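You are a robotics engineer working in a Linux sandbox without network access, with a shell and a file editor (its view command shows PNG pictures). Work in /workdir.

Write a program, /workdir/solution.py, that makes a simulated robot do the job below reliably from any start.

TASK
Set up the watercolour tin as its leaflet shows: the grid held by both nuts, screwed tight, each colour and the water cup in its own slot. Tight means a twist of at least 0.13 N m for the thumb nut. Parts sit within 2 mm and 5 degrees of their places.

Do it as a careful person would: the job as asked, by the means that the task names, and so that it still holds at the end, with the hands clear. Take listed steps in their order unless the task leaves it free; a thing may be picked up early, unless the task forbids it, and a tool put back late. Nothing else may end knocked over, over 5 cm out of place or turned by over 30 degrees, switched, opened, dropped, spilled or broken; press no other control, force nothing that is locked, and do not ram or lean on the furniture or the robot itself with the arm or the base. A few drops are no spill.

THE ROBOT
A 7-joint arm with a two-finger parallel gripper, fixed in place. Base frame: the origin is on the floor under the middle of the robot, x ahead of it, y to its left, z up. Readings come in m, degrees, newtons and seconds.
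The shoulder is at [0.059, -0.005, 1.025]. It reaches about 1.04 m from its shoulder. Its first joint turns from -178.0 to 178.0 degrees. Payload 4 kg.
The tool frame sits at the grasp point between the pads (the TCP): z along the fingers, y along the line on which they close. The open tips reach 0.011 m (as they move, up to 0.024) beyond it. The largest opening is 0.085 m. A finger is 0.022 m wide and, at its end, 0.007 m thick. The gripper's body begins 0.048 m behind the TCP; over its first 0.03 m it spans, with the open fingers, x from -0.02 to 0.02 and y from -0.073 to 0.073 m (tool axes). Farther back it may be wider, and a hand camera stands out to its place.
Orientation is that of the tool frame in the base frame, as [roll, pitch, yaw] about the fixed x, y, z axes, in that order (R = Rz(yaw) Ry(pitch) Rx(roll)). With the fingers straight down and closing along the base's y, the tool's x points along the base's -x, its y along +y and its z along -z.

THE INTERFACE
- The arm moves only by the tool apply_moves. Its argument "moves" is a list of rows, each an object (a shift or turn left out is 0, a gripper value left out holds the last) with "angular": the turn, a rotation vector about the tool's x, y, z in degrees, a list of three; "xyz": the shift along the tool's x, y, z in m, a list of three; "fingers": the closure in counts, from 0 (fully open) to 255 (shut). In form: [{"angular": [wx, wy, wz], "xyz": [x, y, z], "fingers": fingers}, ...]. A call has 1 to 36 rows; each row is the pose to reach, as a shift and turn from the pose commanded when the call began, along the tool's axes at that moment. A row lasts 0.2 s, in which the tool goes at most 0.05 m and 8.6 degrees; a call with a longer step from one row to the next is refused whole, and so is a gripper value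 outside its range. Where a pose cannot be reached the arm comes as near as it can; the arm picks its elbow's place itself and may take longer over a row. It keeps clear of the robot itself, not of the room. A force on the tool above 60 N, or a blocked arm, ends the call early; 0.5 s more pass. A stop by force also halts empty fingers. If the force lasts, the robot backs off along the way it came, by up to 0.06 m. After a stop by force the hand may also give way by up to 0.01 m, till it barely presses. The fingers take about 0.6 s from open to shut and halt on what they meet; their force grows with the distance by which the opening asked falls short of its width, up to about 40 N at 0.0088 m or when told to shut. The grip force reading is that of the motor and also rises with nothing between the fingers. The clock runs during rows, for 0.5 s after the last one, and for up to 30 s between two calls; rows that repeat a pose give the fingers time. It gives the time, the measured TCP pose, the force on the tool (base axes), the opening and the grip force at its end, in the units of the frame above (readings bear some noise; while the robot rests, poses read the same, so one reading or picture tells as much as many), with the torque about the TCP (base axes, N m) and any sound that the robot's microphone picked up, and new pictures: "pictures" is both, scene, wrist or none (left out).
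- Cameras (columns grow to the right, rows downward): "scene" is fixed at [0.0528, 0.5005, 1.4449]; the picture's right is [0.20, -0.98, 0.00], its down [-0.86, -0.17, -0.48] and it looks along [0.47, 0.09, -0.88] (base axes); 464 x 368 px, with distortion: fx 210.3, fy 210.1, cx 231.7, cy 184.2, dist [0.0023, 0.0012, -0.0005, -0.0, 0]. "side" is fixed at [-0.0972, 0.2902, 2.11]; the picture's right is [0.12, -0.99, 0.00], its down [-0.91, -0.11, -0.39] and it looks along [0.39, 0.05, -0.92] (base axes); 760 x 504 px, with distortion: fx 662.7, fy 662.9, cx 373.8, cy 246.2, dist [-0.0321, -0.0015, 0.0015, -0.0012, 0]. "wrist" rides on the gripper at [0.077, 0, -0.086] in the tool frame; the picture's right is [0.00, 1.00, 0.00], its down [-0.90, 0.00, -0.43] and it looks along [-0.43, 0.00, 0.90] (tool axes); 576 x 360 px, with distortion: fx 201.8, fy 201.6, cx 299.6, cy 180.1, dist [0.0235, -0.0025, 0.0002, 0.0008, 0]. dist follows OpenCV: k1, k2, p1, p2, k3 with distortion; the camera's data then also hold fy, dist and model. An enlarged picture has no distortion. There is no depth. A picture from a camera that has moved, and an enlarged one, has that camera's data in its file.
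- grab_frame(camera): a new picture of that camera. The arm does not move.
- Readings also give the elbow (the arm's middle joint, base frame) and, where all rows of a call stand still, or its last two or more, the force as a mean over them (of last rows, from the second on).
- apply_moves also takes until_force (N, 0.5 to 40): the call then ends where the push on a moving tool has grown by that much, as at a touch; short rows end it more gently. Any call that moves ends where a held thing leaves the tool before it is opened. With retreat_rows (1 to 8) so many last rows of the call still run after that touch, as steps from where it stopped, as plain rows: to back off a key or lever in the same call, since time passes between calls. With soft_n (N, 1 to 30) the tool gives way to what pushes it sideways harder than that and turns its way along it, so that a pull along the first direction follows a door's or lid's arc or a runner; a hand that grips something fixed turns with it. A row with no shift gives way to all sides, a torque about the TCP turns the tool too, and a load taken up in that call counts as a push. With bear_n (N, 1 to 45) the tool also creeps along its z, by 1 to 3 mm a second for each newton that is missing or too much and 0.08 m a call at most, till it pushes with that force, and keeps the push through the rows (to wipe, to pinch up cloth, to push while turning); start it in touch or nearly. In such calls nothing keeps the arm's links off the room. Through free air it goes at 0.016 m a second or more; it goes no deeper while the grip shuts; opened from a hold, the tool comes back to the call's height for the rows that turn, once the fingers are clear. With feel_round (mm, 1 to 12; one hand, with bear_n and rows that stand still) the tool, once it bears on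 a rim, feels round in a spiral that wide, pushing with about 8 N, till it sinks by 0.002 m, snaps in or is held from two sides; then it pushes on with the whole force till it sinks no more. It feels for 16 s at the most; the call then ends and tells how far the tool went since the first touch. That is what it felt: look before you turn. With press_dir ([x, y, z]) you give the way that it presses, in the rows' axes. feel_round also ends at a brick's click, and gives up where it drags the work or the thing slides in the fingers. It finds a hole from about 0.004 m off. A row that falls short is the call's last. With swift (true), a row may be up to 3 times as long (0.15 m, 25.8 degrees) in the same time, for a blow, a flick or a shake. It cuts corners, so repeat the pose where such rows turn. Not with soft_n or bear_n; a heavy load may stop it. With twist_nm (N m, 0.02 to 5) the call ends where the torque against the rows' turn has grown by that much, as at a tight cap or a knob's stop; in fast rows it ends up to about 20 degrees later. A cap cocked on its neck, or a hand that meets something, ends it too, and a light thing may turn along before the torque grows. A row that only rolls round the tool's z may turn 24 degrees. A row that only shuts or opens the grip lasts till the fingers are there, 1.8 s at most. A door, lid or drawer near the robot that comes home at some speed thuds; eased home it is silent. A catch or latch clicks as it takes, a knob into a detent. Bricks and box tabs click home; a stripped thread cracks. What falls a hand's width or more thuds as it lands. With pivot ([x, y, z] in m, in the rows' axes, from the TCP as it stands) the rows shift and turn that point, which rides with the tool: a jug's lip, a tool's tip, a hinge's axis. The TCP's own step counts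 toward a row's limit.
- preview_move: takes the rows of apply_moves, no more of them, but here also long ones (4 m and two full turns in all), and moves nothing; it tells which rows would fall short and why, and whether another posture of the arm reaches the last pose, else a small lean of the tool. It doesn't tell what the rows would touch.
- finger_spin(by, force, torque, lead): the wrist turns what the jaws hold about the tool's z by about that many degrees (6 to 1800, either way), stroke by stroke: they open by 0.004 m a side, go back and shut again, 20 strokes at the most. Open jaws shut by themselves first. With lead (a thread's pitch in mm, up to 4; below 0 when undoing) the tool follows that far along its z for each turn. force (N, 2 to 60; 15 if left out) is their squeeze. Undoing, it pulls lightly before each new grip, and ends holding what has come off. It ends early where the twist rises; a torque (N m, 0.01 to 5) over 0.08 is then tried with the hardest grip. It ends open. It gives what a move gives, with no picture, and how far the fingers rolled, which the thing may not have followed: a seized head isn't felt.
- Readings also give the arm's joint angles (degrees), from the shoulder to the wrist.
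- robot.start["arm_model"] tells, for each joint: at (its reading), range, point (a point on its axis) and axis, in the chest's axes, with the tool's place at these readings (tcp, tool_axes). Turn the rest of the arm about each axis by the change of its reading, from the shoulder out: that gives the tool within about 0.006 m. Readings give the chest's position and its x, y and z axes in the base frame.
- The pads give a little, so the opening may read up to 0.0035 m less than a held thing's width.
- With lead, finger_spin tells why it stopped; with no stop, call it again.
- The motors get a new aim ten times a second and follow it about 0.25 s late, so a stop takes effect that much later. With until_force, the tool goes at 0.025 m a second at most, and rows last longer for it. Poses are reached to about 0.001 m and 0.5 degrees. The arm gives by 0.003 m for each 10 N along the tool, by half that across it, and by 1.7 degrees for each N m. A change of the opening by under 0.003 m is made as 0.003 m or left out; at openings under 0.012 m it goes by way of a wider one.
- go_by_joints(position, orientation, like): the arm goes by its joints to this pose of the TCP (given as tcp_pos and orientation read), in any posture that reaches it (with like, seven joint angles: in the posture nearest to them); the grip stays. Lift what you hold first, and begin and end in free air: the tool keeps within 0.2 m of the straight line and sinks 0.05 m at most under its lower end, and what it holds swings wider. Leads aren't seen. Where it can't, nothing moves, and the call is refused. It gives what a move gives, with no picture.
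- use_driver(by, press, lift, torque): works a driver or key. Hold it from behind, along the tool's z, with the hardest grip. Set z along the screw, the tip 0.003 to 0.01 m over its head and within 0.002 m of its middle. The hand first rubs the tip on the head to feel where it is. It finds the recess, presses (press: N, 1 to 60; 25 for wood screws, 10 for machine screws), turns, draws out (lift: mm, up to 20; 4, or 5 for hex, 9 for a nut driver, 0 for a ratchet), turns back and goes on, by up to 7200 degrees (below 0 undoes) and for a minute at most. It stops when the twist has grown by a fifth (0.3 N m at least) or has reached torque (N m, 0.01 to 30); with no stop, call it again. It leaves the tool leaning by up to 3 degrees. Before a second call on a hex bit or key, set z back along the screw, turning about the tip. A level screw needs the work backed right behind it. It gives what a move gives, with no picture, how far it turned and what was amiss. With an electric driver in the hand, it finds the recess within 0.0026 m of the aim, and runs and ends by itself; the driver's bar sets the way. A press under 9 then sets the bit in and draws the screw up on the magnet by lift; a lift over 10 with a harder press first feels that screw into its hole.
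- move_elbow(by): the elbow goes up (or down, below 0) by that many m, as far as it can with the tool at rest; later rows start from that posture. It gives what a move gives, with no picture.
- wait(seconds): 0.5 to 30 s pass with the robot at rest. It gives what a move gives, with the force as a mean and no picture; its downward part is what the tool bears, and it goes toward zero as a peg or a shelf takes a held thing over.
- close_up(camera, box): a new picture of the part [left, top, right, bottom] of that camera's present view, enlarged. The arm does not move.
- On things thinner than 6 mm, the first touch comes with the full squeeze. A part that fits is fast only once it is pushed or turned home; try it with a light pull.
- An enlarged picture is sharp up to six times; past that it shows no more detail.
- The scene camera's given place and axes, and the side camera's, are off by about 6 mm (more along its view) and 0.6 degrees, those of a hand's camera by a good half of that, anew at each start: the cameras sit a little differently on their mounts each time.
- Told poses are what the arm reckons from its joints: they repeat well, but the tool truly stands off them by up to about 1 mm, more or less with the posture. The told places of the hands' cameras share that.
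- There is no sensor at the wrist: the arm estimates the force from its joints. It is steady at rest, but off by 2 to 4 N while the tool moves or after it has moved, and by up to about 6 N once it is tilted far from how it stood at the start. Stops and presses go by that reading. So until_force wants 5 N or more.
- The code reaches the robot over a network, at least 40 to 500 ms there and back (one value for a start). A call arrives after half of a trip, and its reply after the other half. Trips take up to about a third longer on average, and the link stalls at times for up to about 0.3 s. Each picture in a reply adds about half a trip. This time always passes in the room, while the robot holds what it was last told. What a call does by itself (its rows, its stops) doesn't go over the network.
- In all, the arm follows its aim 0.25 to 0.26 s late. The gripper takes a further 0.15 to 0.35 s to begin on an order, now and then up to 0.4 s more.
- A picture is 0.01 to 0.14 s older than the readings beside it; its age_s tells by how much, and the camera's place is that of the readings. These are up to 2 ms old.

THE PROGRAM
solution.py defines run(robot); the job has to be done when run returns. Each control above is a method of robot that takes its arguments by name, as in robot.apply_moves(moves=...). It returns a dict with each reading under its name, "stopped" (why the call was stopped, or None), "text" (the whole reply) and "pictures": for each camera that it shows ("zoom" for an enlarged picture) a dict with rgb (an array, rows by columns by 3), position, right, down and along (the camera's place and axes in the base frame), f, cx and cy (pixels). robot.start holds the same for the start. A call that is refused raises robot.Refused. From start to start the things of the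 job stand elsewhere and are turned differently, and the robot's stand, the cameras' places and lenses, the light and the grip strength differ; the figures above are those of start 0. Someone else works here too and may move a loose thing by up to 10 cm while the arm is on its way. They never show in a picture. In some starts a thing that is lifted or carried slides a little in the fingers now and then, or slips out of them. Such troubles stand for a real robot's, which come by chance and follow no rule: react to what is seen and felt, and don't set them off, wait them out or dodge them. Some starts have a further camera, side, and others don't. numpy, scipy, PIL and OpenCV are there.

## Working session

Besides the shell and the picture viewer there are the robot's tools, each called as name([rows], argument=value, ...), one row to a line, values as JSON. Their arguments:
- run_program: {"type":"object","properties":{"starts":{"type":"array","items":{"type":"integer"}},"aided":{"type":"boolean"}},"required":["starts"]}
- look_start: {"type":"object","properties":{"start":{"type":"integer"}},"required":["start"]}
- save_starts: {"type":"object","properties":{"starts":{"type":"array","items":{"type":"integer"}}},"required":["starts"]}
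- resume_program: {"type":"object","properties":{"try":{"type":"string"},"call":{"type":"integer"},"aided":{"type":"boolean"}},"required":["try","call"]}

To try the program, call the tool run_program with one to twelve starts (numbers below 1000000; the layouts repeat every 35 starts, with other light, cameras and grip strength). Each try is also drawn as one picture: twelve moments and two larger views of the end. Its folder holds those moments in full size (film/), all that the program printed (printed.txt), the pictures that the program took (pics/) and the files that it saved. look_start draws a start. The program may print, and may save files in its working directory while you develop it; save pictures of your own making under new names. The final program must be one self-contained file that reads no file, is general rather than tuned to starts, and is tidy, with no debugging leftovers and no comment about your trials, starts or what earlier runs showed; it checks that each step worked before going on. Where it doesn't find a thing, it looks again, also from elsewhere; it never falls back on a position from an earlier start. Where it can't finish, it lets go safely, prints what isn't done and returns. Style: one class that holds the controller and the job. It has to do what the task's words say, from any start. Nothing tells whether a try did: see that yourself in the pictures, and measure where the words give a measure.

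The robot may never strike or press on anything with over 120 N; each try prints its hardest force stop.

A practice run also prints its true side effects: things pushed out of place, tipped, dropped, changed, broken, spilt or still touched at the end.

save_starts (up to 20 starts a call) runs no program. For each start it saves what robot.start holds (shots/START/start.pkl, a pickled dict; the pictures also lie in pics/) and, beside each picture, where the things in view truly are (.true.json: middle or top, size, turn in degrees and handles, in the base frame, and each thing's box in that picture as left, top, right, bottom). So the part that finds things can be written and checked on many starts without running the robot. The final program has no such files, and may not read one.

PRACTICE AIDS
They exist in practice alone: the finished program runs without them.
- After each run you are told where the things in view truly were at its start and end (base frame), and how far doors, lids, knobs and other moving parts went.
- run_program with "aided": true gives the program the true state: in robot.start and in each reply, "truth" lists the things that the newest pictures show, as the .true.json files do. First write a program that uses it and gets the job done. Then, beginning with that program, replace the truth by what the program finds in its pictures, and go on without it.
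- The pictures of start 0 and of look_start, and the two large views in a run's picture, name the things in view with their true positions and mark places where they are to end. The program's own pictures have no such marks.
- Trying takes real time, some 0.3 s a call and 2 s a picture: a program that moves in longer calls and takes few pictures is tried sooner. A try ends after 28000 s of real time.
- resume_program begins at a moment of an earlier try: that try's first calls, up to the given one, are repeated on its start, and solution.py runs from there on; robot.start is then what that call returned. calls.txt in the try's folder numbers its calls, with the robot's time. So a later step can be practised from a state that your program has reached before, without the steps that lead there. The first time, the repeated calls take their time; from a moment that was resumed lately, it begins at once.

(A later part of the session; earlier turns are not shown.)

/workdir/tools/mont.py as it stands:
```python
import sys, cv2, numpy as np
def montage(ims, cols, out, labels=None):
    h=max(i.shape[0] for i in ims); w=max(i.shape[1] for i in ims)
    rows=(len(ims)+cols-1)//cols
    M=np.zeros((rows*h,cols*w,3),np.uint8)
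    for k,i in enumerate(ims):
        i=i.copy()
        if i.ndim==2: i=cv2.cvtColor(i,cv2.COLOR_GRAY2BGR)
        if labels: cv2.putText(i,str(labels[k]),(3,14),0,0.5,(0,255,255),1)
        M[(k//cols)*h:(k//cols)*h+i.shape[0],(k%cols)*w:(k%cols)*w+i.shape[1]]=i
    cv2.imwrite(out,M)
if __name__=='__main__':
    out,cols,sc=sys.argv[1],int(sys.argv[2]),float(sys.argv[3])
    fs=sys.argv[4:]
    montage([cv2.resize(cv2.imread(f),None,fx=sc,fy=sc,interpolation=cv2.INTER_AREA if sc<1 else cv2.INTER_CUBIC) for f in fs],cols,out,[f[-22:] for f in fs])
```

```bash
cd /workdir && cat src/e_hand.py src/f_grip.py; cat dev/debug.py dev/m3.py
```

```text
# ---------------------------------------------------------------- the hand and its paths

OPEN = 0.0852
WRIST, ARM_REACH = 0.3095, 0.724
CAMERA_DOWN, CAMERA_UP = -25, 55


def tip_reach(gap):
    """How far the fingertips reach beyond the TCP at an opening."""
    return 0.011 + np.sqrt(0.057 ** 2 - (gap / 2 - 0.0055) ** 2) - np.sqrt(0.057 ** 2 - 0.037 ** 2)


def gripper_blocks(gap, tool=np.eye(4)):
    blocks = [block(tool @ shift(z=-0.064), (0.04, 0.146, 0.032))]
    for side in (1, -1):
        tip = tool @ shift(0, side * gap / 2, tip_reach(gap))
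        blocks += [block(tip @ shift(0, side * 0.0035, -0.019), (0.022, 0.007, 0.038)),
                   block(tip @ shift(0, side * 0.01, -0.023), (0.015, 0.007, 0.034)),
                   block(tip @ shift(0, side * 0.021, -0.027) @ turn(X, side * 33), (0.015, 0.007, 0.042)),
                   block(tip @ shift(0, side * 0.018, -0.055), (0.038, 0.042, 0.036))]
    return blocks


@functools.lru_cache(maxsize=None)
def fingertip_model(gap):
    """The outline of the two pads as the hand's camera sees them against a light ground."""
    tip, edges = tip_reach(gap), []
    for side in (1, -1):
        inner, outer = side * gap / 2, side * (gap / 2 + 0.0065)
        for start, end, first, second in (((0.0095, 0.7 * inner + 0.3 * outer, tip - 0.0015), (0.0095, 0.15 * inner + 0.85 * outer, tip - 0.0015), X, Z),
                                          ((-0.0055, inner, tip), (0.0055, inner, tip), -side * Y, Z),
                                          ((-0.011, inner, tip - 0.006), (-0.011, inner, tip - 0.03), -side * Y, -X),
                                          ((0.011, outer, tip - 0.004), (0.011, outer, tip - 0.008), side * Y, X)):
            edges.append(edge_rows(np.linspace(start, end, 8), first, second, OUTLINE, -1))
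    return Rec(edges=np.vstack(edges), solids=[])


def surface_points(solid, spacing):
    axes = [np.linspace(-h, h, int(np.ceil(2 * h / spacing)) + 1) for h in solid.half]
    points = np.array(list(itertools.product(*axes)))
    return mapped(solid.pose, points[(np.abs(points) >= solid.half).any(1)])


@functools.lru_cache(maxsize=None)
def hand_points(gap):
    """Points on the outside of gripper, camera and wrist, in the tool's axes."""
    mount = [block(shift(-0.006, 0, -0.124), (0.094, 0.086, 0.092)), block(shift(0.072, 0, -0.101), (0.066, 0.034, 0.048)),
             block(shift(0.058, 0, -0.149), (0.052, 0.104, 0.044)), block(shift(z=-0.265), (0.1, 0.1, 0.19))]
    return np.vstack([surface_points(b, np.clip(1.2 * b.half.min(), 0.008, 0.05)) for b in gripper_blocks(gap) + mount])


def clearance(points, poses, obstacles):
    """The least distance between obstacles and points that ride with the tool through some poses."""
    cloud = np.vstack([mapped(pose, points) for pose in poses])
    return min(distance_to(solid, cloud).min() for solid in obstacles)


def lean_and_roll(tool, shoulder):
    """A tool's lean from straight down (a rotation vector), and its camera's bearing from straight out."""
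    lean = aligning(-Z, tool[:3, 2])
    return rotation_vector(lean), wrapped(heading(lean[:3, :3].T @ tool[:3, 0]) - heading(tool[:3, 3] - shoulder))


def in_reach(tool, shoulder, widest_roll=150):
    span = np.linalg.norm(tool[:3, 3] - WRIST * tool[:3, 2] - shoulder)
    return 0.27 < span < ARM_REACH and abs(lean_and_roll(tool, shoulder)[1]) <= widest_roll


def straight(start, goal, shoulder, step):
    """Poses on a straight line, a row apart; the camera never swings past the wrist's stop."""
    (lean0, roll0), (lean1, roll1) = lean_and_roll(start, shoulder), lean_and_roll(goal, shoulder)
    swing = wrapped(heading(goal[:3, 3] - shoulder) - heading(start[:3, 3] - shoulder))
    turning = np.hypot(abs(roll1 - roll0 + swing) + 0.3 * abs(swing), np.linalg.norm(lean1 - lean0))
    count = int(np.ceil(max(np.linalg.norm(goal[:3, 3] - start[:3, 3]) / step, turning / 7, 1)))
    poses = []
    for share in np.arange(1, count + 1) / count:
        point = start[:3, 3] + share * (goal[:3, 3] - start[:3, 3])
        yaw = heading(point - shoulder) + roll0 + share * (roll1 - roll0)
        poses.append(placed(turn(lean0 + share * (lean1 - lean0)) @ pointing_down(yaw), point))
    return poses


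def raised(pose, height):
    return shift(z=height) @ pose


# ---------------------------------------------------------------- ways to grip a small part

STAND_OFF = 0.055
NUDGES = ((0, 0), (0, 0), (0, 0.0006), (0, -0.0006), (0.0006, 0), (-0.0006, 0))


def tool_axes(closing, fingers, point):
    pose = shift(*point)
    pose[:3, :3] = np.c_[np.cross(closing, fingers), closing, fingers]
    return pose


def closing_lines(part):
    """Lines along which a part can be pinched: direction, width, and whether it can be fitted from that grip."""
    x, y, z = part.pose[:3, :3].T
    if part.model is NUT:
        level = unit(np.cross(z, Z + 1e-4 * X))
        around = [mapped(turn(z, angle), level) for angle in range(0, 180, 15)]
        lines = [(line, 0.022, True) for line in around] + [(z, 0.014, False)]
    else:
        lines = [(line, width, width == 0.022) for line, width in zip((x, y, z), part.model.size)]
    return [(sign * line, width, square) for line, width, square in lines for sign in (1, -1) if abs(line[2]) < 0.65]


def release_pitch(hold):
    """The tool pitch that sets a held part down most nearly upright, the quarter turns that it then lacks, and its tilt."""
    if abs(hold[1, 2]) > 0.7:
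        side = hold[:3, 0] if abs(hold[2, 0]) > abs(hold[2, 1]) else hold[:3, 1]
        choices = [(1, heading((-s * side[2], s * side[0]))) for s in (1, -1)]
    else:
        top = heading((-hold[2, 2], hold[0, 2]))
        choices = [(abs(k), wrapped(top + 90 * k)) for k in (0, 1, -1, 2)]
    options = [(np.clip(want, CAMERA_DOWN, CAMERA_UP), lacking, abs(want - np.clip(want, CAMERA_DOWN, CAMERA_UP)))
               for lacking, want in choices]
    return min(options, key=lambda option: option[1] + 10 * (option[2] > 24) + option[2] / 100)


def grips_for(part):
    """All grips worth a thought, each with a cost. A final one takes the part straight to its place."""
    centre, top, grips = part.pose[:3, 3], part.pose[:3, 2], []
    for line, width, square in closing_lines(part):
        if square and top[2] > 0.87:
            tool = tool_axes(line, -top, centre) @ shift(z=part.model.tip_depth - tip_reach(width))
            grips.append(Rec(tool=tool, width=width, final=True, cost=0.0))
        for pitch, twist, depth in itertools.product(range(CAMERA_DOWN, CAMERA_UP + 1, 10), (0, 15, -15), (0.004, 0.0, -0.003)):
            if twist and (part.model is NUT or abs(pitch) < 20):
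                continue
            tool = tool_axes(line, unit(line * line[2] - Z), centre) @ turn(Y, pitch) @ shift(z=depth - tip_reach(width))
            hold = inverse(tool) @ part.pose
            _, lacking, tilt = release_pitch(hold)
            cost = 100 + 100 * lacking + tilt + 0.3 * abs(pitch) + 2 * abs(twist) - 3000 * depth + 30 * abs(line[2])
            swung = shift(*centre) @ turn(Z, twist) @ shift(*-centre)
            grips.append(Rec(tool=swung @ tool, width=width, final=False, cost=cost + 30 * (abs(line @ top) > 0.7)))
    return grips


def rib_grips(grid):
    """Grips on either rib of the grid, best with the camera looking at the nearer stud hole."""
    grips = []
    for side, outward, pitch in itertools.product((1, -1), (1, -1), (0, 8, -8, 16, -16, 24, -24)):
        tip = shift(side * RIB_X, 0, PLATE + 0.003 + 0.011 * np.sin(np.radians(abs(pitch))))
        tool = grid @ tip @ pointing_down(90 - 90 * side * outward, pitch) @ shift(z=-tip_reach(0.004))
        grips.append(Rec(tool=tool, width=0.004, final=True, cost=abs(pitch) + 30 * (outward < 0)))
    return grips


def squared(model, hold):
    """A thing's pose in the tool's axes once the pads have pushed it to the middle and square."""
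    axes = np.vstack([hold[:3, :3].T, -hold[:3, :3].T])
    round_side = model is NUT and abs(hold[1, 2]) < 0.7
    across = unit(Y - hold[:3, 2] * hold[1, 2]) if round_side else axes[axes[:, 1].argmax()]
    return placed(aligning(across, Y) @ hold, hold[:3, 3] * (1, 0, 1))


import pickle, time
np.set_printoptions(precision=2, suppress=True, linewidth=250)
LOG = open('log.txt', 'w', buffering=1); VIEWS = []
def say(*a): print(*a, file=LOG)
def six(p): return np.r_[p[:3, 3] * 1000, rotation_vector(p)]
def thing(tr, name, k=0): return [t for t in tr if t['name'] == name][k]
def draw(view, items, name):
    im = cv2.resize(np.clip(view.rgb, 0, 255).astype('u1')[..., ::-1].copy(), None, fx=1.5, fy=1.5, interpolation=cv2.INTER_CUBIC)
    for model, pose, bl in items:
        p, uv, n, s = visible_edges(view, model, pose, bl)
        for (u, v), sg in zip(uv, s): cv2.circle(im, (int(((u + .5) * 1.5 - .5) * 16), int(((v + .5) * 1.5 - .5) * 16)), 18, [(255, 0, 255), (0, 0, 255), (0, 255, 0)][int(sg)], -1, cv2.LINE_AA, 4)
    n = len(VIEWS); cv2.imwrite('v%03d_%s.jpg' % (n, name.replace(' ', '_')), im)
    VIEWS.append(name)
    pickle.dump(dict(name=name, view={k: v for k, v in vars(view).items() if k not in ('rgb', 'levels', 'pic')}, pic=getattr(view, 'pic', None), items=[(getattr(m, 'name', 'tips'), p) for m, p, b in items]), open('v%03d.pkl' % n, 'wb'))
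    return 'v%03d' % n
class Spy:
    def __init__(s, robot): s.r = robot; s.start = robot.start; s.Refused = robot.Refused; s.n = 0; s.f = open('moves.txt', 'w', buffering=1)
    def __getattr__(s, name):
        def call(**kw):
            s.n += 1; r = getattr(s.r, name)(**kw)
            if 'tcp_pos' in r:
                m = kw.get('moves')
                print(s.n, name, len(m) if m else '', np.array(m[-1]['xyz']) * 1000 if m else '', m[-1].get('fingers', '') if m else '', {k: v for k, v in kw.items() if k != 'moves'}, '| t', r['time_s'], r['tcp_pos'], r['orientation'], 'F', r['ft_force'], 'T', r['wrist_torque'], 'gap', r['finger_gap'], r['gripper_force'], 'q', np.round(r['joint angles']).astype(int), r['stopped'] or '', [l for l in r['text'].split('\n') if ':' not in l[:45] or l.split(':')[0] not in KEYS], file=s.f)
            return r
        return call
KEYS = ('time_s', 'tcp_pos', 'orientation', 'ft_force', 'wrist_torque', 'finger_gap', 'gripper_force', 'joint angles', 'elbow', 'chest position', 'chest axes', "joints allow a turn about the tool's z of", 'mean force')
class Dev(TinSetter):
    def viewed(self, picture):
        v = super().viewed(picture); v.pic = picture; return v
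    def note(self, kind, *a):
        h = '%d %.0fs %s' % (self.robot.n, self.reply['time_s'], kind)
        if kind == 'calibrate':
            say(h, a[0], np.array(a[1]), [draw(v, [(m, p, b)], 'cal') for v, m, p, b in a[2]][0])
        elif kind == 'pinch':
            g = a[1]; say(h, a[0].model.name, 'final' if g.final else 'transfer', 'cost %.0f open %.3f gap %.4f f %.0f' % (g.cost, g.opening, self.gap, self.reply['gripper_force']), 'lean/roll', *[np.round(x) for x in lean_and_roll(g.tool, self.shoulder)], 'err', six(inverse(g.tool) @ self.tool))
        elif kind == 'observe':
            p, s, v = a; say(h, s.model.name, 'score %.2f tilt %.0f' % (s.score, angle_between(s.pose[:3, 2], Z)), 'moved', (s.pose[:3, 3] - p.pose[:3, 3]) * 1000, 'low %.1f' % (1000 * lowest(s.model, s.pose)), s.paint.rgb if s.paint else '', draw(v, [(s.model, s.pose, v.hand)], 'observe'))
        elif kind == 'fit':
            say(h, a[0], [round(float(agreement(a[1], *i)), 2) for i in a[2]], draw(a[1], a[2], a[0]))
        elif kind == 'hold':
            say(h, 'score %.2f' % a[1], 'pos', a[0][:3, 3] * 1000, 'change', (a[0][:3, 3] - self.held.pose[:3, 3]) * 1000, rotation_vector(a[0] @ inverse(self.held.pose)), draw(a[2], [(self.held.model, self.tool @ a[0], a[2].hand)], 'hold'))
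        elif kind == 'grid':
            v, g, c = a; say(h, 'score %.2f' % agreement(v, GRID, g, c), len(visible_edges(v, GRID, g, c)[0]), 'change', six(inverse(self.grid) @ g), draw(v, [(GRID, g, c)], 'follow'))
        elif kind == 'placed':
            n, v, s, c, o = a; say(h, n, 'score %.2f' % s.score, six(o), draw(v, [(s.model, s.pose, c)], 'placed'))
        elif kind == 'trouble':
            say(h, '!!!', *a, '|', self.reply['stopped'])
        elif kind == 'error':
            e = inverse(a[0]) @ self.tool @ self.held.pose
            if e[0, 0] < 0: e = e @ turn(Z, 180)
            say(h, six(e), 'F', self.reply['ft_force'], 'stopped' if 'stopped in row' in self.reply['text'] else '')
        elif kind == 'map':
            v, g = a; items = [(TIN, self.tin, v.hand)] + [(m, p, []) for m, p in ((GRID, g), (LEAFLET, self.leaflet)) if p is not None]
            say(h, 'boards', len(self.boards), [(m.name, round(float(agreement(v, m, p, b)), 2)) for m, p, b in items], draw(v, items + [(Rec(edges=rectangle_edges(BOARD / 2 * Z, 2 * b.half, (20, 20)), solids=[]), b.pose, []) for b in self.boards], 'map'))
        elif kind == 'search':
            v, odd, scale = a; v.state = dict(table=self.grounds[0], wood=self.grounds[1], tin=self.tin, grid=self.grid, leaflet=self.leaflet, boards=self.boards); n = draw(v, [], 'search'); im = cv2.cvtColor((odd * 255).astype('u1'), cv2.COLOR_GRAY2BGR)
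            for k, uv in enumerate(spots(odd, scale)): cv2.putText(im, str(k), tuple(map(int, uv)), 0, 0.6, (0, 0, 255), 2)
            cv2.imwrite(n + '_odd.jpg', np.vstack([im, np.clip(v.rgb, 0, 255).astype('u1')[..., ::-1]])); say(h, len(spots(odd, scale)), n)
        elif kind == 'sighting':
            v, point, s = a; v.point = point; v.ground = self.ground_at(point)
            say(h, s.model.name, 'score %.2f tilt %.0f' % (s.score, angle_between(s.pose[:3, 2], Z)), s.pose[:3, 3] * 1000, s.paint.rgb if s.paint else '', draw(v, [(s.model, s.pose, v.hand)], 'sighting'))
        elif kind == 'pose': say(h, a[0], six(a[1]))
        elif kind == 'spin': say(h, [l for l in self.reply['text'].split('\n') if l.split(':')[0] not in KEYS], self.reply['stopped'])
        elif kind == 'set_down': say(h, a[0].name, 'tilt %.0f' % angle_between(a[1][:3, 2], Z), 'low %.1f' % (1000 * lowest(*a)))
        else: say(h, *a)
def run(robot):
    t0 = time.time(); j = Dev(Spy(robot)); j.work()
    tr = robot.grab_frame(camera='wrist').get('truth') or []
    out = ''
    if any('tin' in t['name'] and 'leaf' not in t['name'] for t in tr):
        t = thing(tr, 'studio paint tin'); T = inverse(facing(shift(*t['centre'][:2], 0.744) @ turn(Z, t['yaw']), j.shoulder)); E = []
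        for t in tr:
            n = t['name'].replace(' paint', ''); p = mapped(T, t['centre'])
            if n == 'thumb nut': n = 'left nut' if p[0] < 0 else 'right nut'
            if n in PLACES: E.append(np.linalg.norm(p - PLACES[n].pose[:3, 3]) * 1000)
        out = '%d parts, worst %.1f mm' % (len(E), max(E, default=-1))
    print(out, '| sim %.0f s, real %.0f s, cpu %.0f s' % (j.reply['time_s'], time.time() - t0, time.process_time()))
```

```bash
cd /workdir && ls runs/017_start9 | head -5; grep -n "pinch\|observe\|!!!\|set_down\|done" runs/017_start9/log.txt | cut -c1-230 | tail -32
```

```text
calls.txt
film
film.png
log.txt
moves.txt
22:43 77s pinch grid final cost 0 open 0.018 gap 0.0039 f 24 lean/roll [ 0. -0.  0.] 52.0 err [-0.32  0.04 -0.34 -0.    0.09  0.06]
32:55 96s done grid
33:57 100s observe nut score 0.95 tilt 0 moved [-1.18 -0.31  0.06] low 746.8  v031
34:60 107s pinch nut final cost 0 open 0.036 gap 0.0216 f 15 lean/roll [0. 0. 0.] -42.0 err [ 0.46  0.01 -0.79 -0.08 -0.12  0.33]
51:93 326s done left nut
52:95 329s observe nut score 0.96 tilt 0 moved [-0.39  0.42 -0.14] low 740.1  v042
53:98 335s pinch nut final cost 0 open 0.036 gap 0.0216 f 15 lean/roll [ 0. -0.  0.] -39.0 err [-0.63  0.05  0.33  0.1  -0.29 -0.25]
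70:131 551s done right nut
71:133 556s observe pan score 0.75 tilt 93 moved [ 0.35  0.16 -2.2 ] low 740.0 [0.36 0.3  0.06] v053
72:136 561s pinch pan transfer cost 140 open 0.053 gap 0.0387 f 21 lean/roll [-13. -21.   0.] 113.0 err [ 0.27  0.31  0.16  0.14 -0.2  -0.34]
73:138 564s trouble !!! yellow pan the fingers missed the pan | None
91:163 600s observe pan score 0.77 tilt 93 moved [-0.11  0.18 -0.79] low 740.5 [0.38 0.32 0.07] v071
92:166 606s pinch pan transfer cost 140 open 0.053 gap 0.0387 f 22 lean/roll [-13. -21.   0.] 113.0 err [-0.41  0.32 -0.28  0.02 -0.    0.2 ]
93:168 609s trouble !!! yellow pan the fingers missed the pan | None
111:193 645s observe pan score 0.76 tilt 93 moved [-0.76  0.62 -1.34] low 740.9 [0.35 0.29 0.06] v089
112:196 651s pinch pan transfer cost 140 open 0.053 gap 0.0387 f 21 lean/roll [-13. -21.   0.] 113.0 err [ 0.02  0.45  0.62  0.25 -0.2  -0.14]
113:198 654s trouble !!! yellow pan the fingers missed the pan | None
131:223 691s observe pan score 0.70 tilt 98 moved [ 0.36  0.76 -0.34] low 741.0 [0.4  0.33 0.07] v107
132:225 694s observe pan score 0.74 tilt 93 moved [-1.43  0.45 -1.13] low 741.0 [0.34 0.28 0.05] v108
133:228 700s pinch pan transfer cost 141 open 0.053 gap 0.0387 f 21 lean/roll [-13. -21.   0.] 113.0 err [ 0.18 -0.22 -0.18 -0.17 -0.   -0.11]
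134:230 703s trouble !!! yellow pan the fingers missed the pan | None
152:255 739s observe pan score 0.76 tilt 93 moved [-1.06  1.34 -1.41] low 741.3 [0.35 0.29 0.06] v126
153:258 745s pinch pan transfer cost 141 open 0.053 gap 0.0387 f 22 lean/roll [-13. -21.   0.] 113.0 err [-0.14  0.03 -0.11  0.22 -0.1  -0.13]
154:260 748s trouble !!! yellow pan the fingers missed the pan | None
172:285 788s observe pan score 0.76 tilt 93 moved [-1.31  0.82 -0.94] low 741.4 [0.33 0.28 0.05] v144
173:288 794s pinch pan transfer cost 142 open 0.053 gap 0.0387 f 21 lean/roll [-13. -21.   0.] 113.0 err [ 0.42  0.37  0.29 -0.08 -0.2  -0.04]
174:290 797s trouble !!! yellow pan the fingers missed the pan | None
```

```bash
cd /workdir && grep -n "pinch\|observe\|!!!\|set_down\|done\|hold" runs/017_start28/log.txt | cut -c1-200 | head -70
```

```text
23:45 91s pinch grid final cost 0 open 0.018 gap 0.0040 f 36 lean/roll [ 0. -0.  0.] 58.0 err [-0.02  0.12  0.55 -0.31  0.2   0.34]
24:49 98s hold score 0.88 pos [-57.46  -0.22  32.54] change [ 0.13 -0.22 -0.24] [ 0.13 -0.06  0.11] v026
26:51 100s hold score 0.97 pos [-57.51  -0.13  32.54] change [-0.05  0.09  0.  ] [-0.09  0.08 -0.08] v028
33:57 112s done grid
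34:59 115s observe nut score 0.96 tilt 0 moved [-0.95  0.87 -0.86] low 739.9  v032
35:62 122s pinch nut final cost 0 open 0.036 gap 0.0203 f 24 lean/roll [0. 0. 0.] -22.0 err [ 0.98 -0.29 -0.16  0.35 -0.29  0.12]
36:66 128s hold score 0.97 pos [-1.52 -0.04 21.72] change [-0.64 -0.04  0.69] [-0.23  0.81 -0.  ] v033
38:66 128s trouble !!! left nut the left nut sits askew in the fingers | None
39:72 139s set_down nut tilt 0 low 748.2
61:103 191s observe nut score 0.96 tilt 0 moved [-2.92 -0.22  0.11] low 747.3  v056
62:106 198s pinch nut final cost 0 open 0.036 gap 0.0217 f 31 lean/roll [ 0. -0.  0.] -11.0 err [-0.34  0.61 -0.1   0.02 -0.12 -0.03]
63:110 203s hold score 0.97 pos [ 0.45 -0.09 19.99] change [ 0.07 -0.09 -0.99] [-0.11  0.04 -0.2 ] v057
79:140 416s done left nut
80:143 424s observe nut score 0.91 tilt 89 moved [-2.18  3.06 -0.7 ] low 740.3  v067
81:146 433s observe nut score 0.91 tilt 90 moved [ 0.28 -0.45  0.07] low 740.3  v068
82:149 441s observe nut score 0.92 tilt 89 moved [-0.36  0.05  0.01] low 740.3  v069
83:152 450s observe nut score 0.92 tilt 90 moved [ 0.08 -0.2  -0.09] low 740.2  v070
84:155 458s observe nut score 0.92 tilt 90 moved [-0.2   0.23  0.09] low 740.3  v071
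85:158 467s observe nut score 0.92 tilt 90 moved [ 0.32 -0.14  0.02] low 740.3  v072
86:161 475s observe nut score 0.91 tilt 89 moved [ 0.01  0.17 -0.02] low 740.3  v073
87:164 483s observe nut score 0.92 tilt 90 moved [ 0.25 -0.21 -0.09] low 740.2  v074
88:167 491s observe nut score 0.92 tilt 89 moved [-0.67  0.07  0.02] low 740.2  v075
89:170 500s observe nut score 0.92 tilt 90 moved [0.46 0.04 0.09] low 740.4  v076
90:173 508s observe nut score 0.90 tilt 90 moved [-0.07  0.29  0.  ] low 740.4  v077
91:176 516s observe nut score 0.92 tilt 90 moved [ 0.27 -0.56 -0.18] low 740.1  v078
92:176 516s trouble !!! right nut the right nut could not be taken upright | None
114:208 568s observe nut score 0.92 tilt 89 moved [ 0.64  1.2  -0.2 ] low 740.5  v100
115:211 577s observe nut score 0.91 tilt 90 moved [ 0.45  0.36 -0.29] low 740.3  v101
116:214 586s observe nut score 0.92 tilt 89 moved [-0.35  0.08  0.19] low 740.5  v102
117:217 594s observe nut score 0.91 tilt 90 moved [ 0.37 -0.2  -0.  ] low 740.4  v103
118:220 602s observe nut score 0.91 tilt 89 moved [-0.64 -0.56 -0.07] low 740.4  v104
119:223 610s observe nut score 0.92 tilt 90 moved [ 0.97  0.79 -0.01] low 740.4  v105
120:226 618s observe nut score 0.91 tilt 90 moved [-0.88 -0.02 -0.09] low 740.3  v106
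121:229 627s observe nut score 0.92 tilt 90 moved [0.59 0.15 0.15] low 740.5  v107
122:232 635s observe nut score 0.93 tilt 89 moved [-0.07 -0.24 -0.08] low 740.4  v108
123:235 643s observe nut score 0.90 tilt 90 moved [ 0.3   0.28 -0.  ] low 740.3  v109
124:238 651s observe nut score 0.93 tilt 89 moved [-0.52 -0.17  0.08] low 740.5  v110
125:241 659s observe nut score 0.92 tilt 90 moved [ 0.19 -0.12 -0.13] low 740.3  v111
126:241 659s trouble !!! right nut the right nut could not be taken upright | None
149:274 714s observe nut score 0.91 tilt 89 moved [-1.74  2.18 -0.47] low 740.4  v134
150:277 722s observe nut score 0.92 tilt 90 moved [0.45 0.2  0.03] low 740.4  v135
151:280 730s observe nut score 0.91 tilt 89 moved [-0.24 -0.24 -0.02] low 740.3  v136
152:283 738s observe nut score 0.92 tilt 90 moved [0.47 0.27 0.02] low 740.4  v137
153:286 747s observe nut score 0.91 tilt 90 moved [-0.39 -0.11 -0.04] low 740.4  v138
154:289 755s observe nut score 0.92 tilt 90 moved [0.46 0.1  0.07] low 740.4  v139
155:292 763s observe nut score 0.92 tilt 90 moved [-0.8  -0.35 -0.03] low 740.4  v140
156:295 772s observe nut score 0.92 tilt 90 moved [ 0.72  0.2  -0.06] low 740.4  v141
157:298 780s observe nut score 0.92 tilt 89 moved [-0.62 -0.2   0.18] low 740.5  v142
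158:301 788s observe nut score 0.91 tilt 90 moved [1.12 0.87 0.  ] low 740.5  v143
159:304 796s observe nut score 0.91 tilt 89 moved [-1.2  -0.79 -0.07] low 740.5  v144
160:307 804s observe nut score 0.92 tilt 90 moved [0.93 0.51 0.1 ] low 740.5  v145
161:307 804s trouble !!! right nut the right nut could not be taken upright | None
184:340 860s observe nut score 0.91 tilt 89 moved [ 0.15  1.22 -0.84] low 740.8  v168
185:343 869s observe nut score 0.93 tilt 90 moved [ 1.05  0.84 -0.16] low 740.6  v169
186:346 877s observe nut score 0.92 tilt 89 moved [-1.26 -0.92  0.12] low 740.7  v170
187:349 885s observe nut score 0.93 tilt 90 moved [ 1.44  0.92 -0.02] low 740.7  v171
188:352 894s observe nut score 0.92 tilt 89 moved [-1.22 -0.68 -0.07] low 740.6  v172
189:355 902s observe nut score 0.93 tilt 90 moved [1.05 0.38 0.09] low 740.7  v173
190:358 911s observe nut score 0.91 tilt 90 moved [-1.13 -0.38 -0.01] low 740.7  v174
191:361 919s observe nut score 0.92 tilt 90 moved [ 1.2   0.32 -0.12] low 740.6  v175
192:364 928s observe nut score 0.92 tilt 90 moved [-1.26 -0.37  0.  ] low 740.6  v176
193:367 936s observe nut score 0.92 tilt 90 moved [0.81 0.51 0.04] low 740.7  v177
194:370 945s observe nut score 0.92 tilt 89 moved [-0.67 -0.66  0.08] low 740.7  v178
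195:373 954s observe nut score 0.92 tilt 90 moved [ 0.88  0.71 -0.14] low 740.6  v179
196:373 954s trouble !!! right nut the right nut could not be taken upright | None
218:405 1016s observe nut score 0.93 tilt 89 moved [ 1.   -0.68 -0.62] low 740.7  v201
219:408 1024s observe nut score 0.92 tilt 90 moved [1.25 1.08 0.02] low 740.7  v202
220:411 1032s observe nut score 0.91 tilt 89 moved [-1.11 -1.    0.11] low 740.8  v203
221:414 1040s observe nut score 0.94 tilt 90 moved [ 1.3   0.87 -0.07] low 740.8  v204
222:417 1049s observe nut score 0.90 tilt 89 moved [-1.18 -1.18  0.15] low 740.9  v205
```

```bash
cd /workdir && python3 tools/mont.py view/m1.png 3 0.7 runs/017_start9/v053_observe.jpg runs/017_start9/v071_observe.jpg runs/017_start9/v107_observe.jpg runs/017_start28/v067_observe.jpg runs/017_start28/v068_observe.jpg runs/017_start28/v069_observe.jpg; grep -n "^\(14[0-9]\|15[0-2]\) " runs/017_start28/moves.txt | cut -c1-260
```

```text
82:141 apply_moves 24 [-152.1  -212.26  -14.86] 148 {} | t 422.5 [0.1398, 0.4307, 0.8183] [170.2, 19.2, -162.9] F [1.2, 2.5, 1.8] T [-0.49, 0.23, -0.02] gap 0.0365 0.1 q [ 76  32 -19 123  69  27  45]  []
83:142 apply_moves 6 [ 35.43  21.44 -10.83] 148 {} | t 424.4 [0.0987, 0.4383, 0.8195] [-179.9, 25.0, -135.7] F [0.6, 1.2, 1.9] T [-0.26, 0.12, 0.0] gap 0.0365 0.0 q [ 83  34 -22 123  75  34  57]  []
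84:144 apply_moves 23 [-48.82   4.14  22.78] 148 {} | t 431.1 [0.1342, 0.4786, 0.8194] [-172.0, 15.6, 72.7] F [-0.5, 3.9, 1.0] T [-0.54, -0.23, 0.1] gap 0.0365 0.0 q [ 68  49 -13  79   0  67  -7]  []
85:145 apply_moves 6 [ 8.55  3.56 -2.99] 148 {} | t 433.0 [0.1408, 0.4862, 0.8197] [179.9, 25.2, 45.3] F [-1.0, 1.8, 0.2] T [-0.19, -0.21, 0.06] gap 0.0365 0.1 q [ 70  55  -7  68  -6  79 -27]  []
86:147 apply_moves 23 [-49.4    0.47  23.4 ] 148 {} | t 439.5 [0.1022, 0.4465, 0.8189] [171.7, 15.5, -162.4] F [0.9, 1.6, 0.8] T [-0.17, 0.17, -0.01] gap 0.0365 0.2 q [ 76  34 -24 117  57  32  54]  []
87:148 apply_moves 6 [ 7.29 -3.76 -3.26] 148 {} | t 441.4 [0.0959, 0.4404, 0.82] [-180.0, 24.8, -134.6] F [0.1, 1.4, 1.5] T [-0.25, 0.11, -0.07] gap 0.0365 0.1 q [ 84  33 -21 123  74  32  58]  []
88:150 apply_moves 23 [-48.91   0.05  23.02] 148 {} | t 447.6 [0.1342, 0.4785, 0.8198] [-172.1, 15.4, 73.2] F [-1.4, 1.7, 1.1] T [-0.21, -0.17, 0.07] gap 0.0365 0.0 q [ 68  49 -13  79   1  67  -7]  []
89:151 apply_moves 6 [ 8.37  3.58 -2.56] 148 {} | t 449.6 [0.1401, 0.4863, 0.8196] [179.8, 25.1, 45.2] F [-0.3, 1.7, 1.5] T [-0.16, -0.19, 0.05] gap 0.0365 0.0 q [ 70  54  -6  69  -7  79 -27]  []
```

View /workdir/view/m1.png

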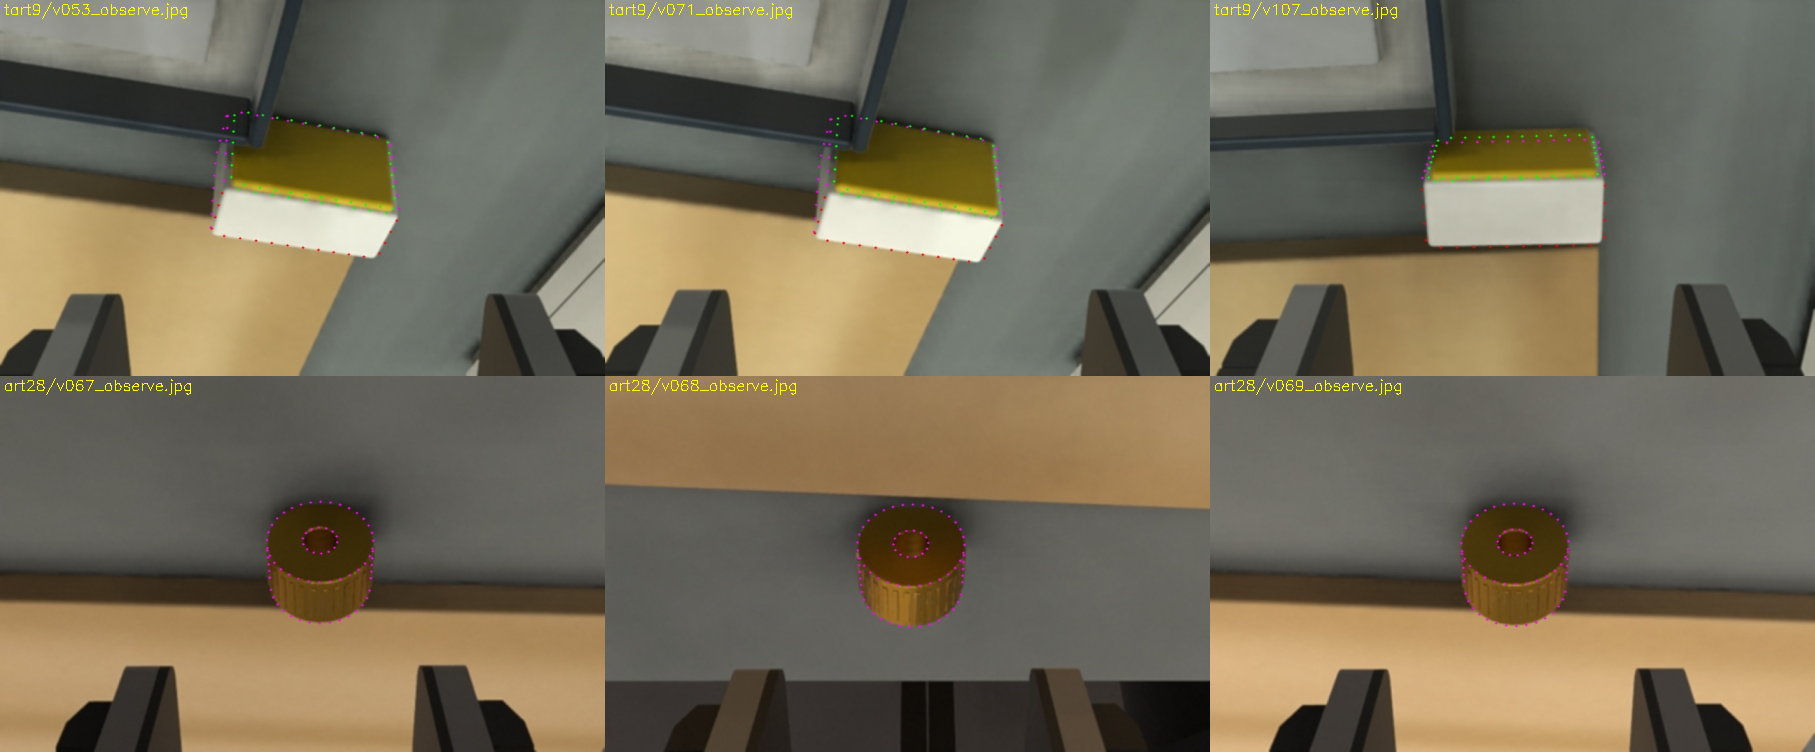

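```bash
cd /workdir && cat src/c_fit.py src/d_find.py
```

```text
# ---------------------------------------------------------------- fitting models to pictures

def pixels(view, points):
    """Where points given in the camera's axes show in the picture."""
    return points[..., :2] / np.maximum(points[..., 2:], 1e-3) * view.f + view.centre


def in_picture(view, uv, margin=2):
    size = np.array(view.rgb.shape[1::-1])
    return np.all((uv >= margin) & (uv <= size - 1 - margin), axis=-1)


def sampled(image, uv):
    return cv2.remap(image, uv.astype(np.float32), None, cv2.INTER_LINEAR, borderMode=cv2.BORDER_REPLICATE)


def visible_edges(view, model, pose, blockers=()):
    """The model's edge points that a view shows: body points, pixels, picture normals and contrast signs."""
    rows, eye = model.edges, mapped(inverse(pose), view.pose[:3, 3])
    sight = unit(eye - rows[:, :3])
    first, second = (sight * rows[:, 3:6]).sum(1), (sight * rows[:, 6:9]).sum(1)
    both, one = (first > 0) & (second > 0), (first > 0) != (second > 0)
    keep = np.choose(rows[:, 9].astype(int), [both | one, both, one])
    for solid in model.solids:
        keep &= ~hidden_by(solid, eye, rows[:, :3])
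    for solid in blockers:
        keep &= ~hidden_by(solid, view.pose[:3, 3], mapped(pose, rows[:, :3]))
    to_camera = inverse(view.pose) @ pose
    local = mapped(to_camera, rows[:, :3])
    uv = pixels(view, local)
    keep &= in_picture(view, uv) & (local[:, 2] > 0.02)
    rows, uv, both, first = rows[keep], uv[keep], both[keep], first[keep]
    points, n1, n2, tone = rows[:, :3], rows[:, 3:6], rows[:, 6:9], rows[:, 10]
    along = unit(pixels(view, mapped(to_camera, points + 1e-3 * unit(np.cross(n1, n2)))) - uv)
    normal = along[:, ::-1] * (1, -1)
    inward = np.where(both[:, None], (n1 - n2) * np.where(rows[:, 9:10] == CONCAVE, -1, 1), -n1 - n2)
    normal *= np.sign(((pixels(view, mapped(to_camera, points + 1e-4 * inward)) - uv) * normal).sum(1))[:, None]
    up1, up2 = n1 @ pose[2, :3], n2 @ pose[2, :3]
    crease = np.where((np.abs(up1 - up2) > 0.5) & (tone != 0), np.sign(up1 - up2), 0)
    outline = np.where((tone > 0) & (np.where(first > 0, up1, up2) < 0.7), 0, tone)
    return points, uv, normal, np.where(both, crease, outline)


def nearest_edges(view, uv, normal, sign, reach):
    """Offset along the normal (pixels) and strength (0 to 1) of the best picture edge within reach."""
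    if not len(uv):
        return np.zeros(0), np.zeros(0)
    step = max(0.5, reach / 14)
    offsets = step * np.arange(-np.ceil(reach / step) - 2, np.ceil(reach / step) + 3)
    line = uv[:, None] + offsets[None, :, None] * normal[:, None]
    across = normal[:, None, ::-1] * (1, -1)
    profile = sum(sampled(view.levels, line + k * across) for k in (-1.5, 0, 1.5)) / 3
    slope = (profile[:, 2:] - profile[:, :-2]) / min(2 * step, 2.5) / (profile.mean((1, 2), keepdims=True) + 25)
    response = np.where(sign[:, None] != 0, sign[:, None] * slope[..., 3], np.linalg.norm(slope[..., :3], axis=2) / 1.5)
    left, middle, right = response[:, :-2], response[:, 1:-1], response[:, 2:]
    offsets = offsets[2:-2]
    strength = np.where((middle >= left) & (middle > right) & (middle > 0), middle / (np.abs(middle) + 0.03), 0)
    best = np.argmax(strength * np.exp(-0.5 * (offsets / reach) ** 2), axis=1)
    left, middle, right, strength = (a[np.arange(len(uv)), best] for a in (left, middle, right, strength))
    return offsets[best] + step * np.clip(0.5 * (right - left) / (2 * middle - left - right + 1e-9), -1, 1), strength


def adjust(scene, spread, reaches, start=0.0):
    """Least-squares values for which the edges of scene(values) lie on the edges in its pictures.

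    scene gives a list of (view, model, pose, blockers); spread is how far each value may be from zero;
    reaches are the distances (mm) within which edges are sought, round by round."""
    spread = np.asarray(spread, float)
    values = np.zeros(len(spread)) + start
    for reach in reaches:
        pairs = []
        for view, model, pose, blockers in scene(values):
            points, uv, normal, sign = visible_edges(view, model, pose, blockers)
            span = max(1.5, reach * pixels_per_mm(view, pose[:3, 3]))
            offset, strength = nearest_edges(view, uv, normal, sign, span)
            pairs.append((points, uv + offset[:, None] * normal, normal, strength, np.full(len(uv), span / 3)))

        def residuals(at):
            return np.concatenate([((pixels(view, mapped(inverse(view.pose) @ pose, p[0])) - p[1]) * p[2]).sum(1)
                                   for (view, _, pose, _), p in zip(scene(at), pairs)])

        strength, scale = (np.concatenate([p[k] for p in pairs]) for k in (3, 4))
        error = residuals(values)
        slopes = np.stack([(residuals(values + 0.01 * e) - error) / 0.01 for e in np.eye(len(values))], axis=1)
        change = np.zeros(len(values))
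        for _ in range(4):
            weight = (strength / scale) ** 2 / (1 + ((error + slopes @ change) / scale) ** 2) ** 2
            change = -np.linalg.solve(slopes.T @ (weight[:, None] * slopes) + np.diag(spread ** -2),
                                      slopes.T @ (weight * error) + values / spread ** 2)
        values = values + change
    return values


def pixels_per_mm(view, point):
    return view.f / max(mapped(inverse(view.pose), point)[2], 0.05) / 1000


def agreement(view, model, pose, blockers=()):
    """How well the picture bears out the model's edges at a pose (0 to 1). Edges that overlap there count once."""
    _, uv, normal, sign = visible_edges(view, model, pose, blockers)
    scale = pixels_per_mm(view, pose[:3, 3])
    span = max(1.3, 0.5 * scale)
    offset, strength = nearest_edges(view, uv, normal, sign, span)
    weight = 1 / np.exp(-np.sum((uv[:, None] - uv) ** 2, axis=2) / (2.5 * scale) ** 2).sum(1)
    return weight @ (np.clip(2 * strength - 0.3, 0, 1) * np.exp(-(offset / span) ** 2)) / max(weight.sum(), 8)


FREE = (8, 8, 8, 15, 15, 15)
LEVEL = (8, 8, 8, 0.01, 0.01, 8)
ON_TABLE = (8, 8, 0.3, 0.01, 0.01, 8)


def refined(view, model, pose, reaches, blockers=(), spread=FREE):
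    values = adjust(lambda v: [(view, model, nudged(pose, v), blockers)], spread, reaches)
    return nudged(pose, values)


def view_of(picture):
    """A picture without distortion, with its camera's pose and the levels (colours, whiteness) that show edges."""
    rgb, centre = np.ascontiguousarray(picture["rgb"]), np.array([picture["cx"], picture["cy"]])
    if "dist" in picture:
        lens = np.array([[picture["f"], 0, centre[0]], [0, picture["fy"], centre[1]], [0, 0, 1]])
        ideal = np.array([[picture["f"], 0, centre[0]], [0, picture["f"], centre[1]], [0, 0, 1]])
        rgb = cv2.undistort(rgb, lens, np.asarray(picture["dist"], float), None, ideal)
    pose = shift(*picture["position"])
    pose[:3, :3] = Rotation.from_matrix(np.c_[picture["right"], picture["down"], picture["along"]]).as_matrix()
    smooth = cv2.GaussianBlur(rgb.astype(np.float32), (0, 0), 0.7)
    return Rec(rgb=smooth, levels=np.dstack([smooth, smooth.min(2)]), f=picture["f"], centre=centre, pose=pose, hand=[])

# ---------------------------------------------------------------- recognising small parts

def shown_at(view, points):
    return pixels(view, mapped(inverse(view.pose), points))


def ground_point(view, uv, height):
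    """Where the rays through pixels meet a level plane."""
    flat = (np.asarray(uv, float) - view.centre) / view.f
    ray = np.concatenate([flat, np.ones_like(flat[..., :1])], axis=-1) @ view.pose[:3, :3].T
    return view.pose[:3, 3] + ray * (height - view.pose[2, 3]) / np.minimum(ray[..., 2:], -0.05)


def resting_turns(model):
    """Orientations in which a part may lie: on any face, flat or propped on an edge."""
    props = [turn(axis, angle) for axis in spokes(8) for angle in (15, 30)]
    if model is NUT:
        return np.array([np.eye(4)] + [turn(axis, angle) for axis in spokes(20) for angle in (18, 36, 55, 72, 90)])
    faces = [np.eye(4)] + props + [p @ face for face in (turn(X, 90), turn(Y, 90)) for p in [np.eye(4)] + props[::4]]
    return np.array([turn(Z, yaw) @ face for yaw in range(0, 180, 10) for face in faces])


def edge_maps(view, point):
    """Blurred edge strength around a point for eight directions, at 0.75 mm a pixel, as a small view."""
    zoom = 1 / (0.75 * pixels_per_mm(view, point))
    corner = shown_at(view, point) * zoom - 80
    source = cv2.GaussianBlur(view.rgb, (0, 0), 0.5 / zoom) if zoom < 0.8 else view.rgb
    patch = cv2.warpAffine(source, np.c_[zoom * np.eye(2), -corner], (160, 160), borderMode=cv2.BORDER_REPLICATE)
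    level = cv2.blur(patch.mean(2), (9, 9)) + 25
    gx, gy = (cv2.Scharr(patch, -1, *order) / 16 for order in ((1, 0), (0, 1)))
    maps = np.array([np.linalg.norm(gx * c + gy * s, axis=2) / level for c, s, _ in spokes(16)[:8]])
    maps = np.maximum(maps - np.roll(maps, 4, axis=0), 0)
    maps = [cv2.GaussianBlur(cv2.dilate(m / (m + 0.15), np.ones((2, 2))), (0, 0), 0.9) for m in maps]
    return Rec(maps=np.array(maps), f=view.f * zoom, centre=view.centre * zoom - corner)


def rough_poses(view, model, point, ground, count=10):
    """The likeliest poses of a part that shows near point and rests at about the height ground."""
    small, turns, rows = edge_maps(view, point), resting_turns(model), model.outline
    heights = ground - (turns[:, 2, :3] @ corners(model).T).min(1)
    centres = np.array([ground_point(view, shown_at(view, point), h) for h in heights])
    to_camera = view.pose[:3, :3].T @ turns[:, :3, :3]
    points, n1, n2 = (np.einsum("hij,nj->hni", to_camera, rows[:, k:k + 3]) for k in (0, 3, 6))
    points += mapped(inverse(view.pose), centres)[:, None]
    facing = [np.clip(-(unit(points) * n).sum(2) * 5, 0, 1) for n in (n1, n2)]
    weight = np.maximum(*facing) - 0.4 * np.minimum(*facing)
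    uv = pixels(small, points)
    along = pixels(small, points + 1e-3 * np.cross(n1, n2)) - uv
    weight *= np.linalg.norm(along, axis=2)
    bins = np.rint(np.arctan2(along[..., 0], -along[..., 1]) * 8 / np.pi).astype(int) % 8
    cells = np.clip(np.rint(uv).astype(int), 18, 141)
    offsets = np.array(list(itertools.product(range(-18, 19, 2), repeat=2)))
    index = (bins * 160 + cells[..., 1]) * 160 + cells[..., 0]
    flat, steps = small.maps.ravel(), offsets[:, 1] * 160 + offsets[:, 0]
    scores = np.array([w @ flat[i[:, None] + steps] / w.sum() for w, i in zip(weight, index)])
    poses = []
    for k in np.argsort(-scores.max(1))[:count]:
        moved = shown_at(view, centres[k]) + offsets[scores[k].argmax()] * view.f / small.f
        poses.append(placed(turns[k], ground_point(view, moved, heights[k])))
    return poses


def face_colours(view, pose, points, normals, blockers=()):
    """Colours of the surface points that the view shows."""
    points, normals = mapped(pose, points), np.broadcast_to(normals, np.shape(points)) @ pose[:3, :3].T
    uv = shown_at(view, points)
    keep = in_picture(view, uv) & ((unit(view.pose[:3, 3] - points) * normals).sum(1) > 0.15)
    for solid in blockers:
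        keep &= ~hidden_by(solid, view.pose[:3, 3], points)
    return sampled(view.rgb, uv[keep][None])[0] if keep.any() else np.zeros((0, 3))


def face_points(size, axis, sign):
    points = np.array(list(itertools.product((-0.33, -0.11, 0.11, 0.33), repeat=2)))
    return np.insert(points, axis, sign * 0.5, axis=1) * size


def saturation(rgb):
    return 1 - rgb.min(-1) / (rgb.max(-1) + 1e-6)


def face_border(size, axis, sign):
    """Points just inside the border of a box's face."""
    return np.insert(rectangle_edges(0 * Z, np.delete(size, axis) - 0.0014, (4, 4))[:, :2], axis, sign * size[axis] / 2, axis=1)


def looks_like_brass(view, pose, blockers):
    """Share of a nut's visible surface that has its colour."""
    ring = spokes(16)
    points = np.vstack([ring * 0.011, ring * 0.007 + 0.007 * Z, ring * 0.007 - 0.007 * Z])
    rgb = face_colours(view, pose, points, np.vstack([ring, ring * 0 + Z, ring * 0 - Z]), blockers)
    good = (saturation(rgb / view.white) > 0.45) & (rgb[:, 0] > 0.85 * rgb[:, 1]) & (rgb[:, 1] > 0.45 * rgb[:, 0])
    return np.append(good, True).mean()


def looks_like_plastic(view, model, pose, blockers):
    """How well a pan's or the cup's faces look as they should: plain white but for the top, and bright from above."""
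    shares, weights, bright = [1.0], [0.01], 1.0
    pose, size = pose @ model.solids[0].pose, 2 * model.solids[0].half
    dimmest = min(0.52 * view.white.min(), 1.25 * np.percentile(view.levels[::8, ::8, 3], 75))
    for axis, sign in itertools.product(range(3), (1, -1)):
        normal = sign * np.eye(3)[axis]
        rgb = face_colours(view, pose, face_points(size, axis, sign), normal, blockers)
        border = face_colours(view, pose, face_border(size, axis, sign), normal, blockers).min(1)
        if len(rgb) and len(border):
            plain = np.mean((saturation(rgb / view.white) < 0.36) & (rgb.min(1) > 0.72 * np.percentile(border, 70))
                            & (rgb.max(1) > 40))
            shares.append(plain if (axis, sign) != (2, 1) else 1 - plain * (0.6 if model is PAN else 0.2))
            weights.append(len(rgb) * unit(view.pose[:3, 3] - pose[:3, 3]) @ pose[:3, :3] @ normal)
            if sign * pose[2, axis] == np.abs(pose[2, :3]).max():
                bright = np.clip((np.median(border) / dimmest - 0.7) / 0.3, 0, 1)
    return bright * np.average(shares, weights=weights)


def judged(view, model, pose, blockers=()):
    """A sighting of a part, with a score from 0 to 1."""
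    looks = looks_like_brass(view, pose, blockers) if model is NUT else looks_like_plastic(view, model, pose, blockers)
    score = agreement(view, model, pose, blockers) * (0.25 + 0.75 * looks)
    return Rec(model=model, pose=pose, score=score, paint=paint_of(view, pose, blockers) if model is PAN else None)


def polished(view, model, pose, blockers=()):
    """The best fit from a rough pose, which may have the part the wrong way up."""
    shell = Rec(edges=model.outline, solids=[])
    pose = refined(view, shell, pose, (2, 1.5, 1), blockers, (5, 5, 3, 12, 12, 12))
    flipped = pose @ turn(X, 180) @ shift(z=0.0023 if model is PAN else 0)
    return max((judged(view, model, refined(view, model, p, (1, 0.7, 0.5), blockers, (5, 5, 3, 10, 10, 10)), blockers)
                for p in ((pose,) if model is NUT else (pose, flipped))), key=lambda s: s.score)


def recognise(view, point, ground, models=(PAN, CUP, NUT), blockers=(), guess=None):
    """The part that best explains the picture near a point."""
    sightings = [polished(view, model, pose, blockers)
                 for model in models for pose in rough_poses(view, model, point, ground) + [guess] if pose is not None]
    for sighting in sightings:
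        sighting.score *= 1 - np.clip((abs(lowest(sighting.model, sighting.pose) - ground) - 0.012) / 0.03, 0, 1)
    best = max(sightings, key=lambda s: s.score)
    if best.model is NUT and best.pose[2, 2] < 0:
        best.pose = best.pose @ turn(X, 180)
    return best


def paint_of(view, pose, blockers=()):
    """Colour of a pan's paint against white, and how far (0 to 1) this view of it can be trusted."""
    rgb = face_colours(view, pose, face_points((0.019, 0.033, 0.016), 2, 1), Z, blockers)
    trust = 1.0 if pose[2, 2] > 0.7 else 0.5
    if not len(rgb):
        rim, shell = rectangle_edges(0.0071 * Z, (0.0192, 0.0334), (5, 8)), PAN.solids[0]
        rgb = face_colours(view, pose, rim[:, :3], rim[:, 6:9], [*blockers, block(pose @ shell.pose, 2 * shell.half)])
        trust = 0.2
    if len(rgb) < 3:
        return Rec(rgb=np.ones(3), trust=0.0)
    return Rec(rgb=np.median(rgb, axis=0) / view.white, trust=trust)


def paint_mismatch(paint, name):
    """How unlike its name some paint is. Gloss adds white and shade dims it, so mainly its hue counts."""
    seen, known = (np.subtract(rgb, np.mean(rgb)) for rgb in (paint.rgb, PAINTS[name]))
    gains = np.geomspace(0.15, 1.6, 30)
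    errors = np.sum((seen - gains[:, None] * known) ** 2, axis=1) / (0.02 + 0.12 * np.linalg.norm(seen)) ** 2
    return paint.trust * np.log1p(np.min(errors + (np.log(gains) * paint.trust ** 2 / 0.25) ** 2))


def rested(view, part, supports):
    """A part's pose, slid along the line of sight till it rests on something."""
    ray = part.pose[:3, 3] - view.pose[:3, 3]
    points = corners(NUT) if part.model is NUT else surface_points(body_of(part.model, np.eye(4)), 0.006)

    def misfit(share):
        gap = clearance(points, [shift(*share * ray) @ part.pose], supports)
        return (share / 0.012) ** 2 + 4 * np.log1p((gap / 0.001) ** 2)

    return shift(*min(np.linspace(-0.04, 0.04, 41), key=misfit) * ray) @ part.pose


def settled(model, pose, ground):
    """The pose that a part let go on level ground falls into."""
    axes = np.vstack([pose[:3, :3].T, -pose[:3, :3].T])
    if model is NUT:
        axes = np.vstack([axes[[2, 5]], unit(Z - axes[2] * axes[2, 2])])
    pose = placed(aligning(axes[axes[:, 2].argmax()], Z) @ pose, pose[:3, 3])
    return shift(z=ground - lowest(model, pose)) @ pose
```

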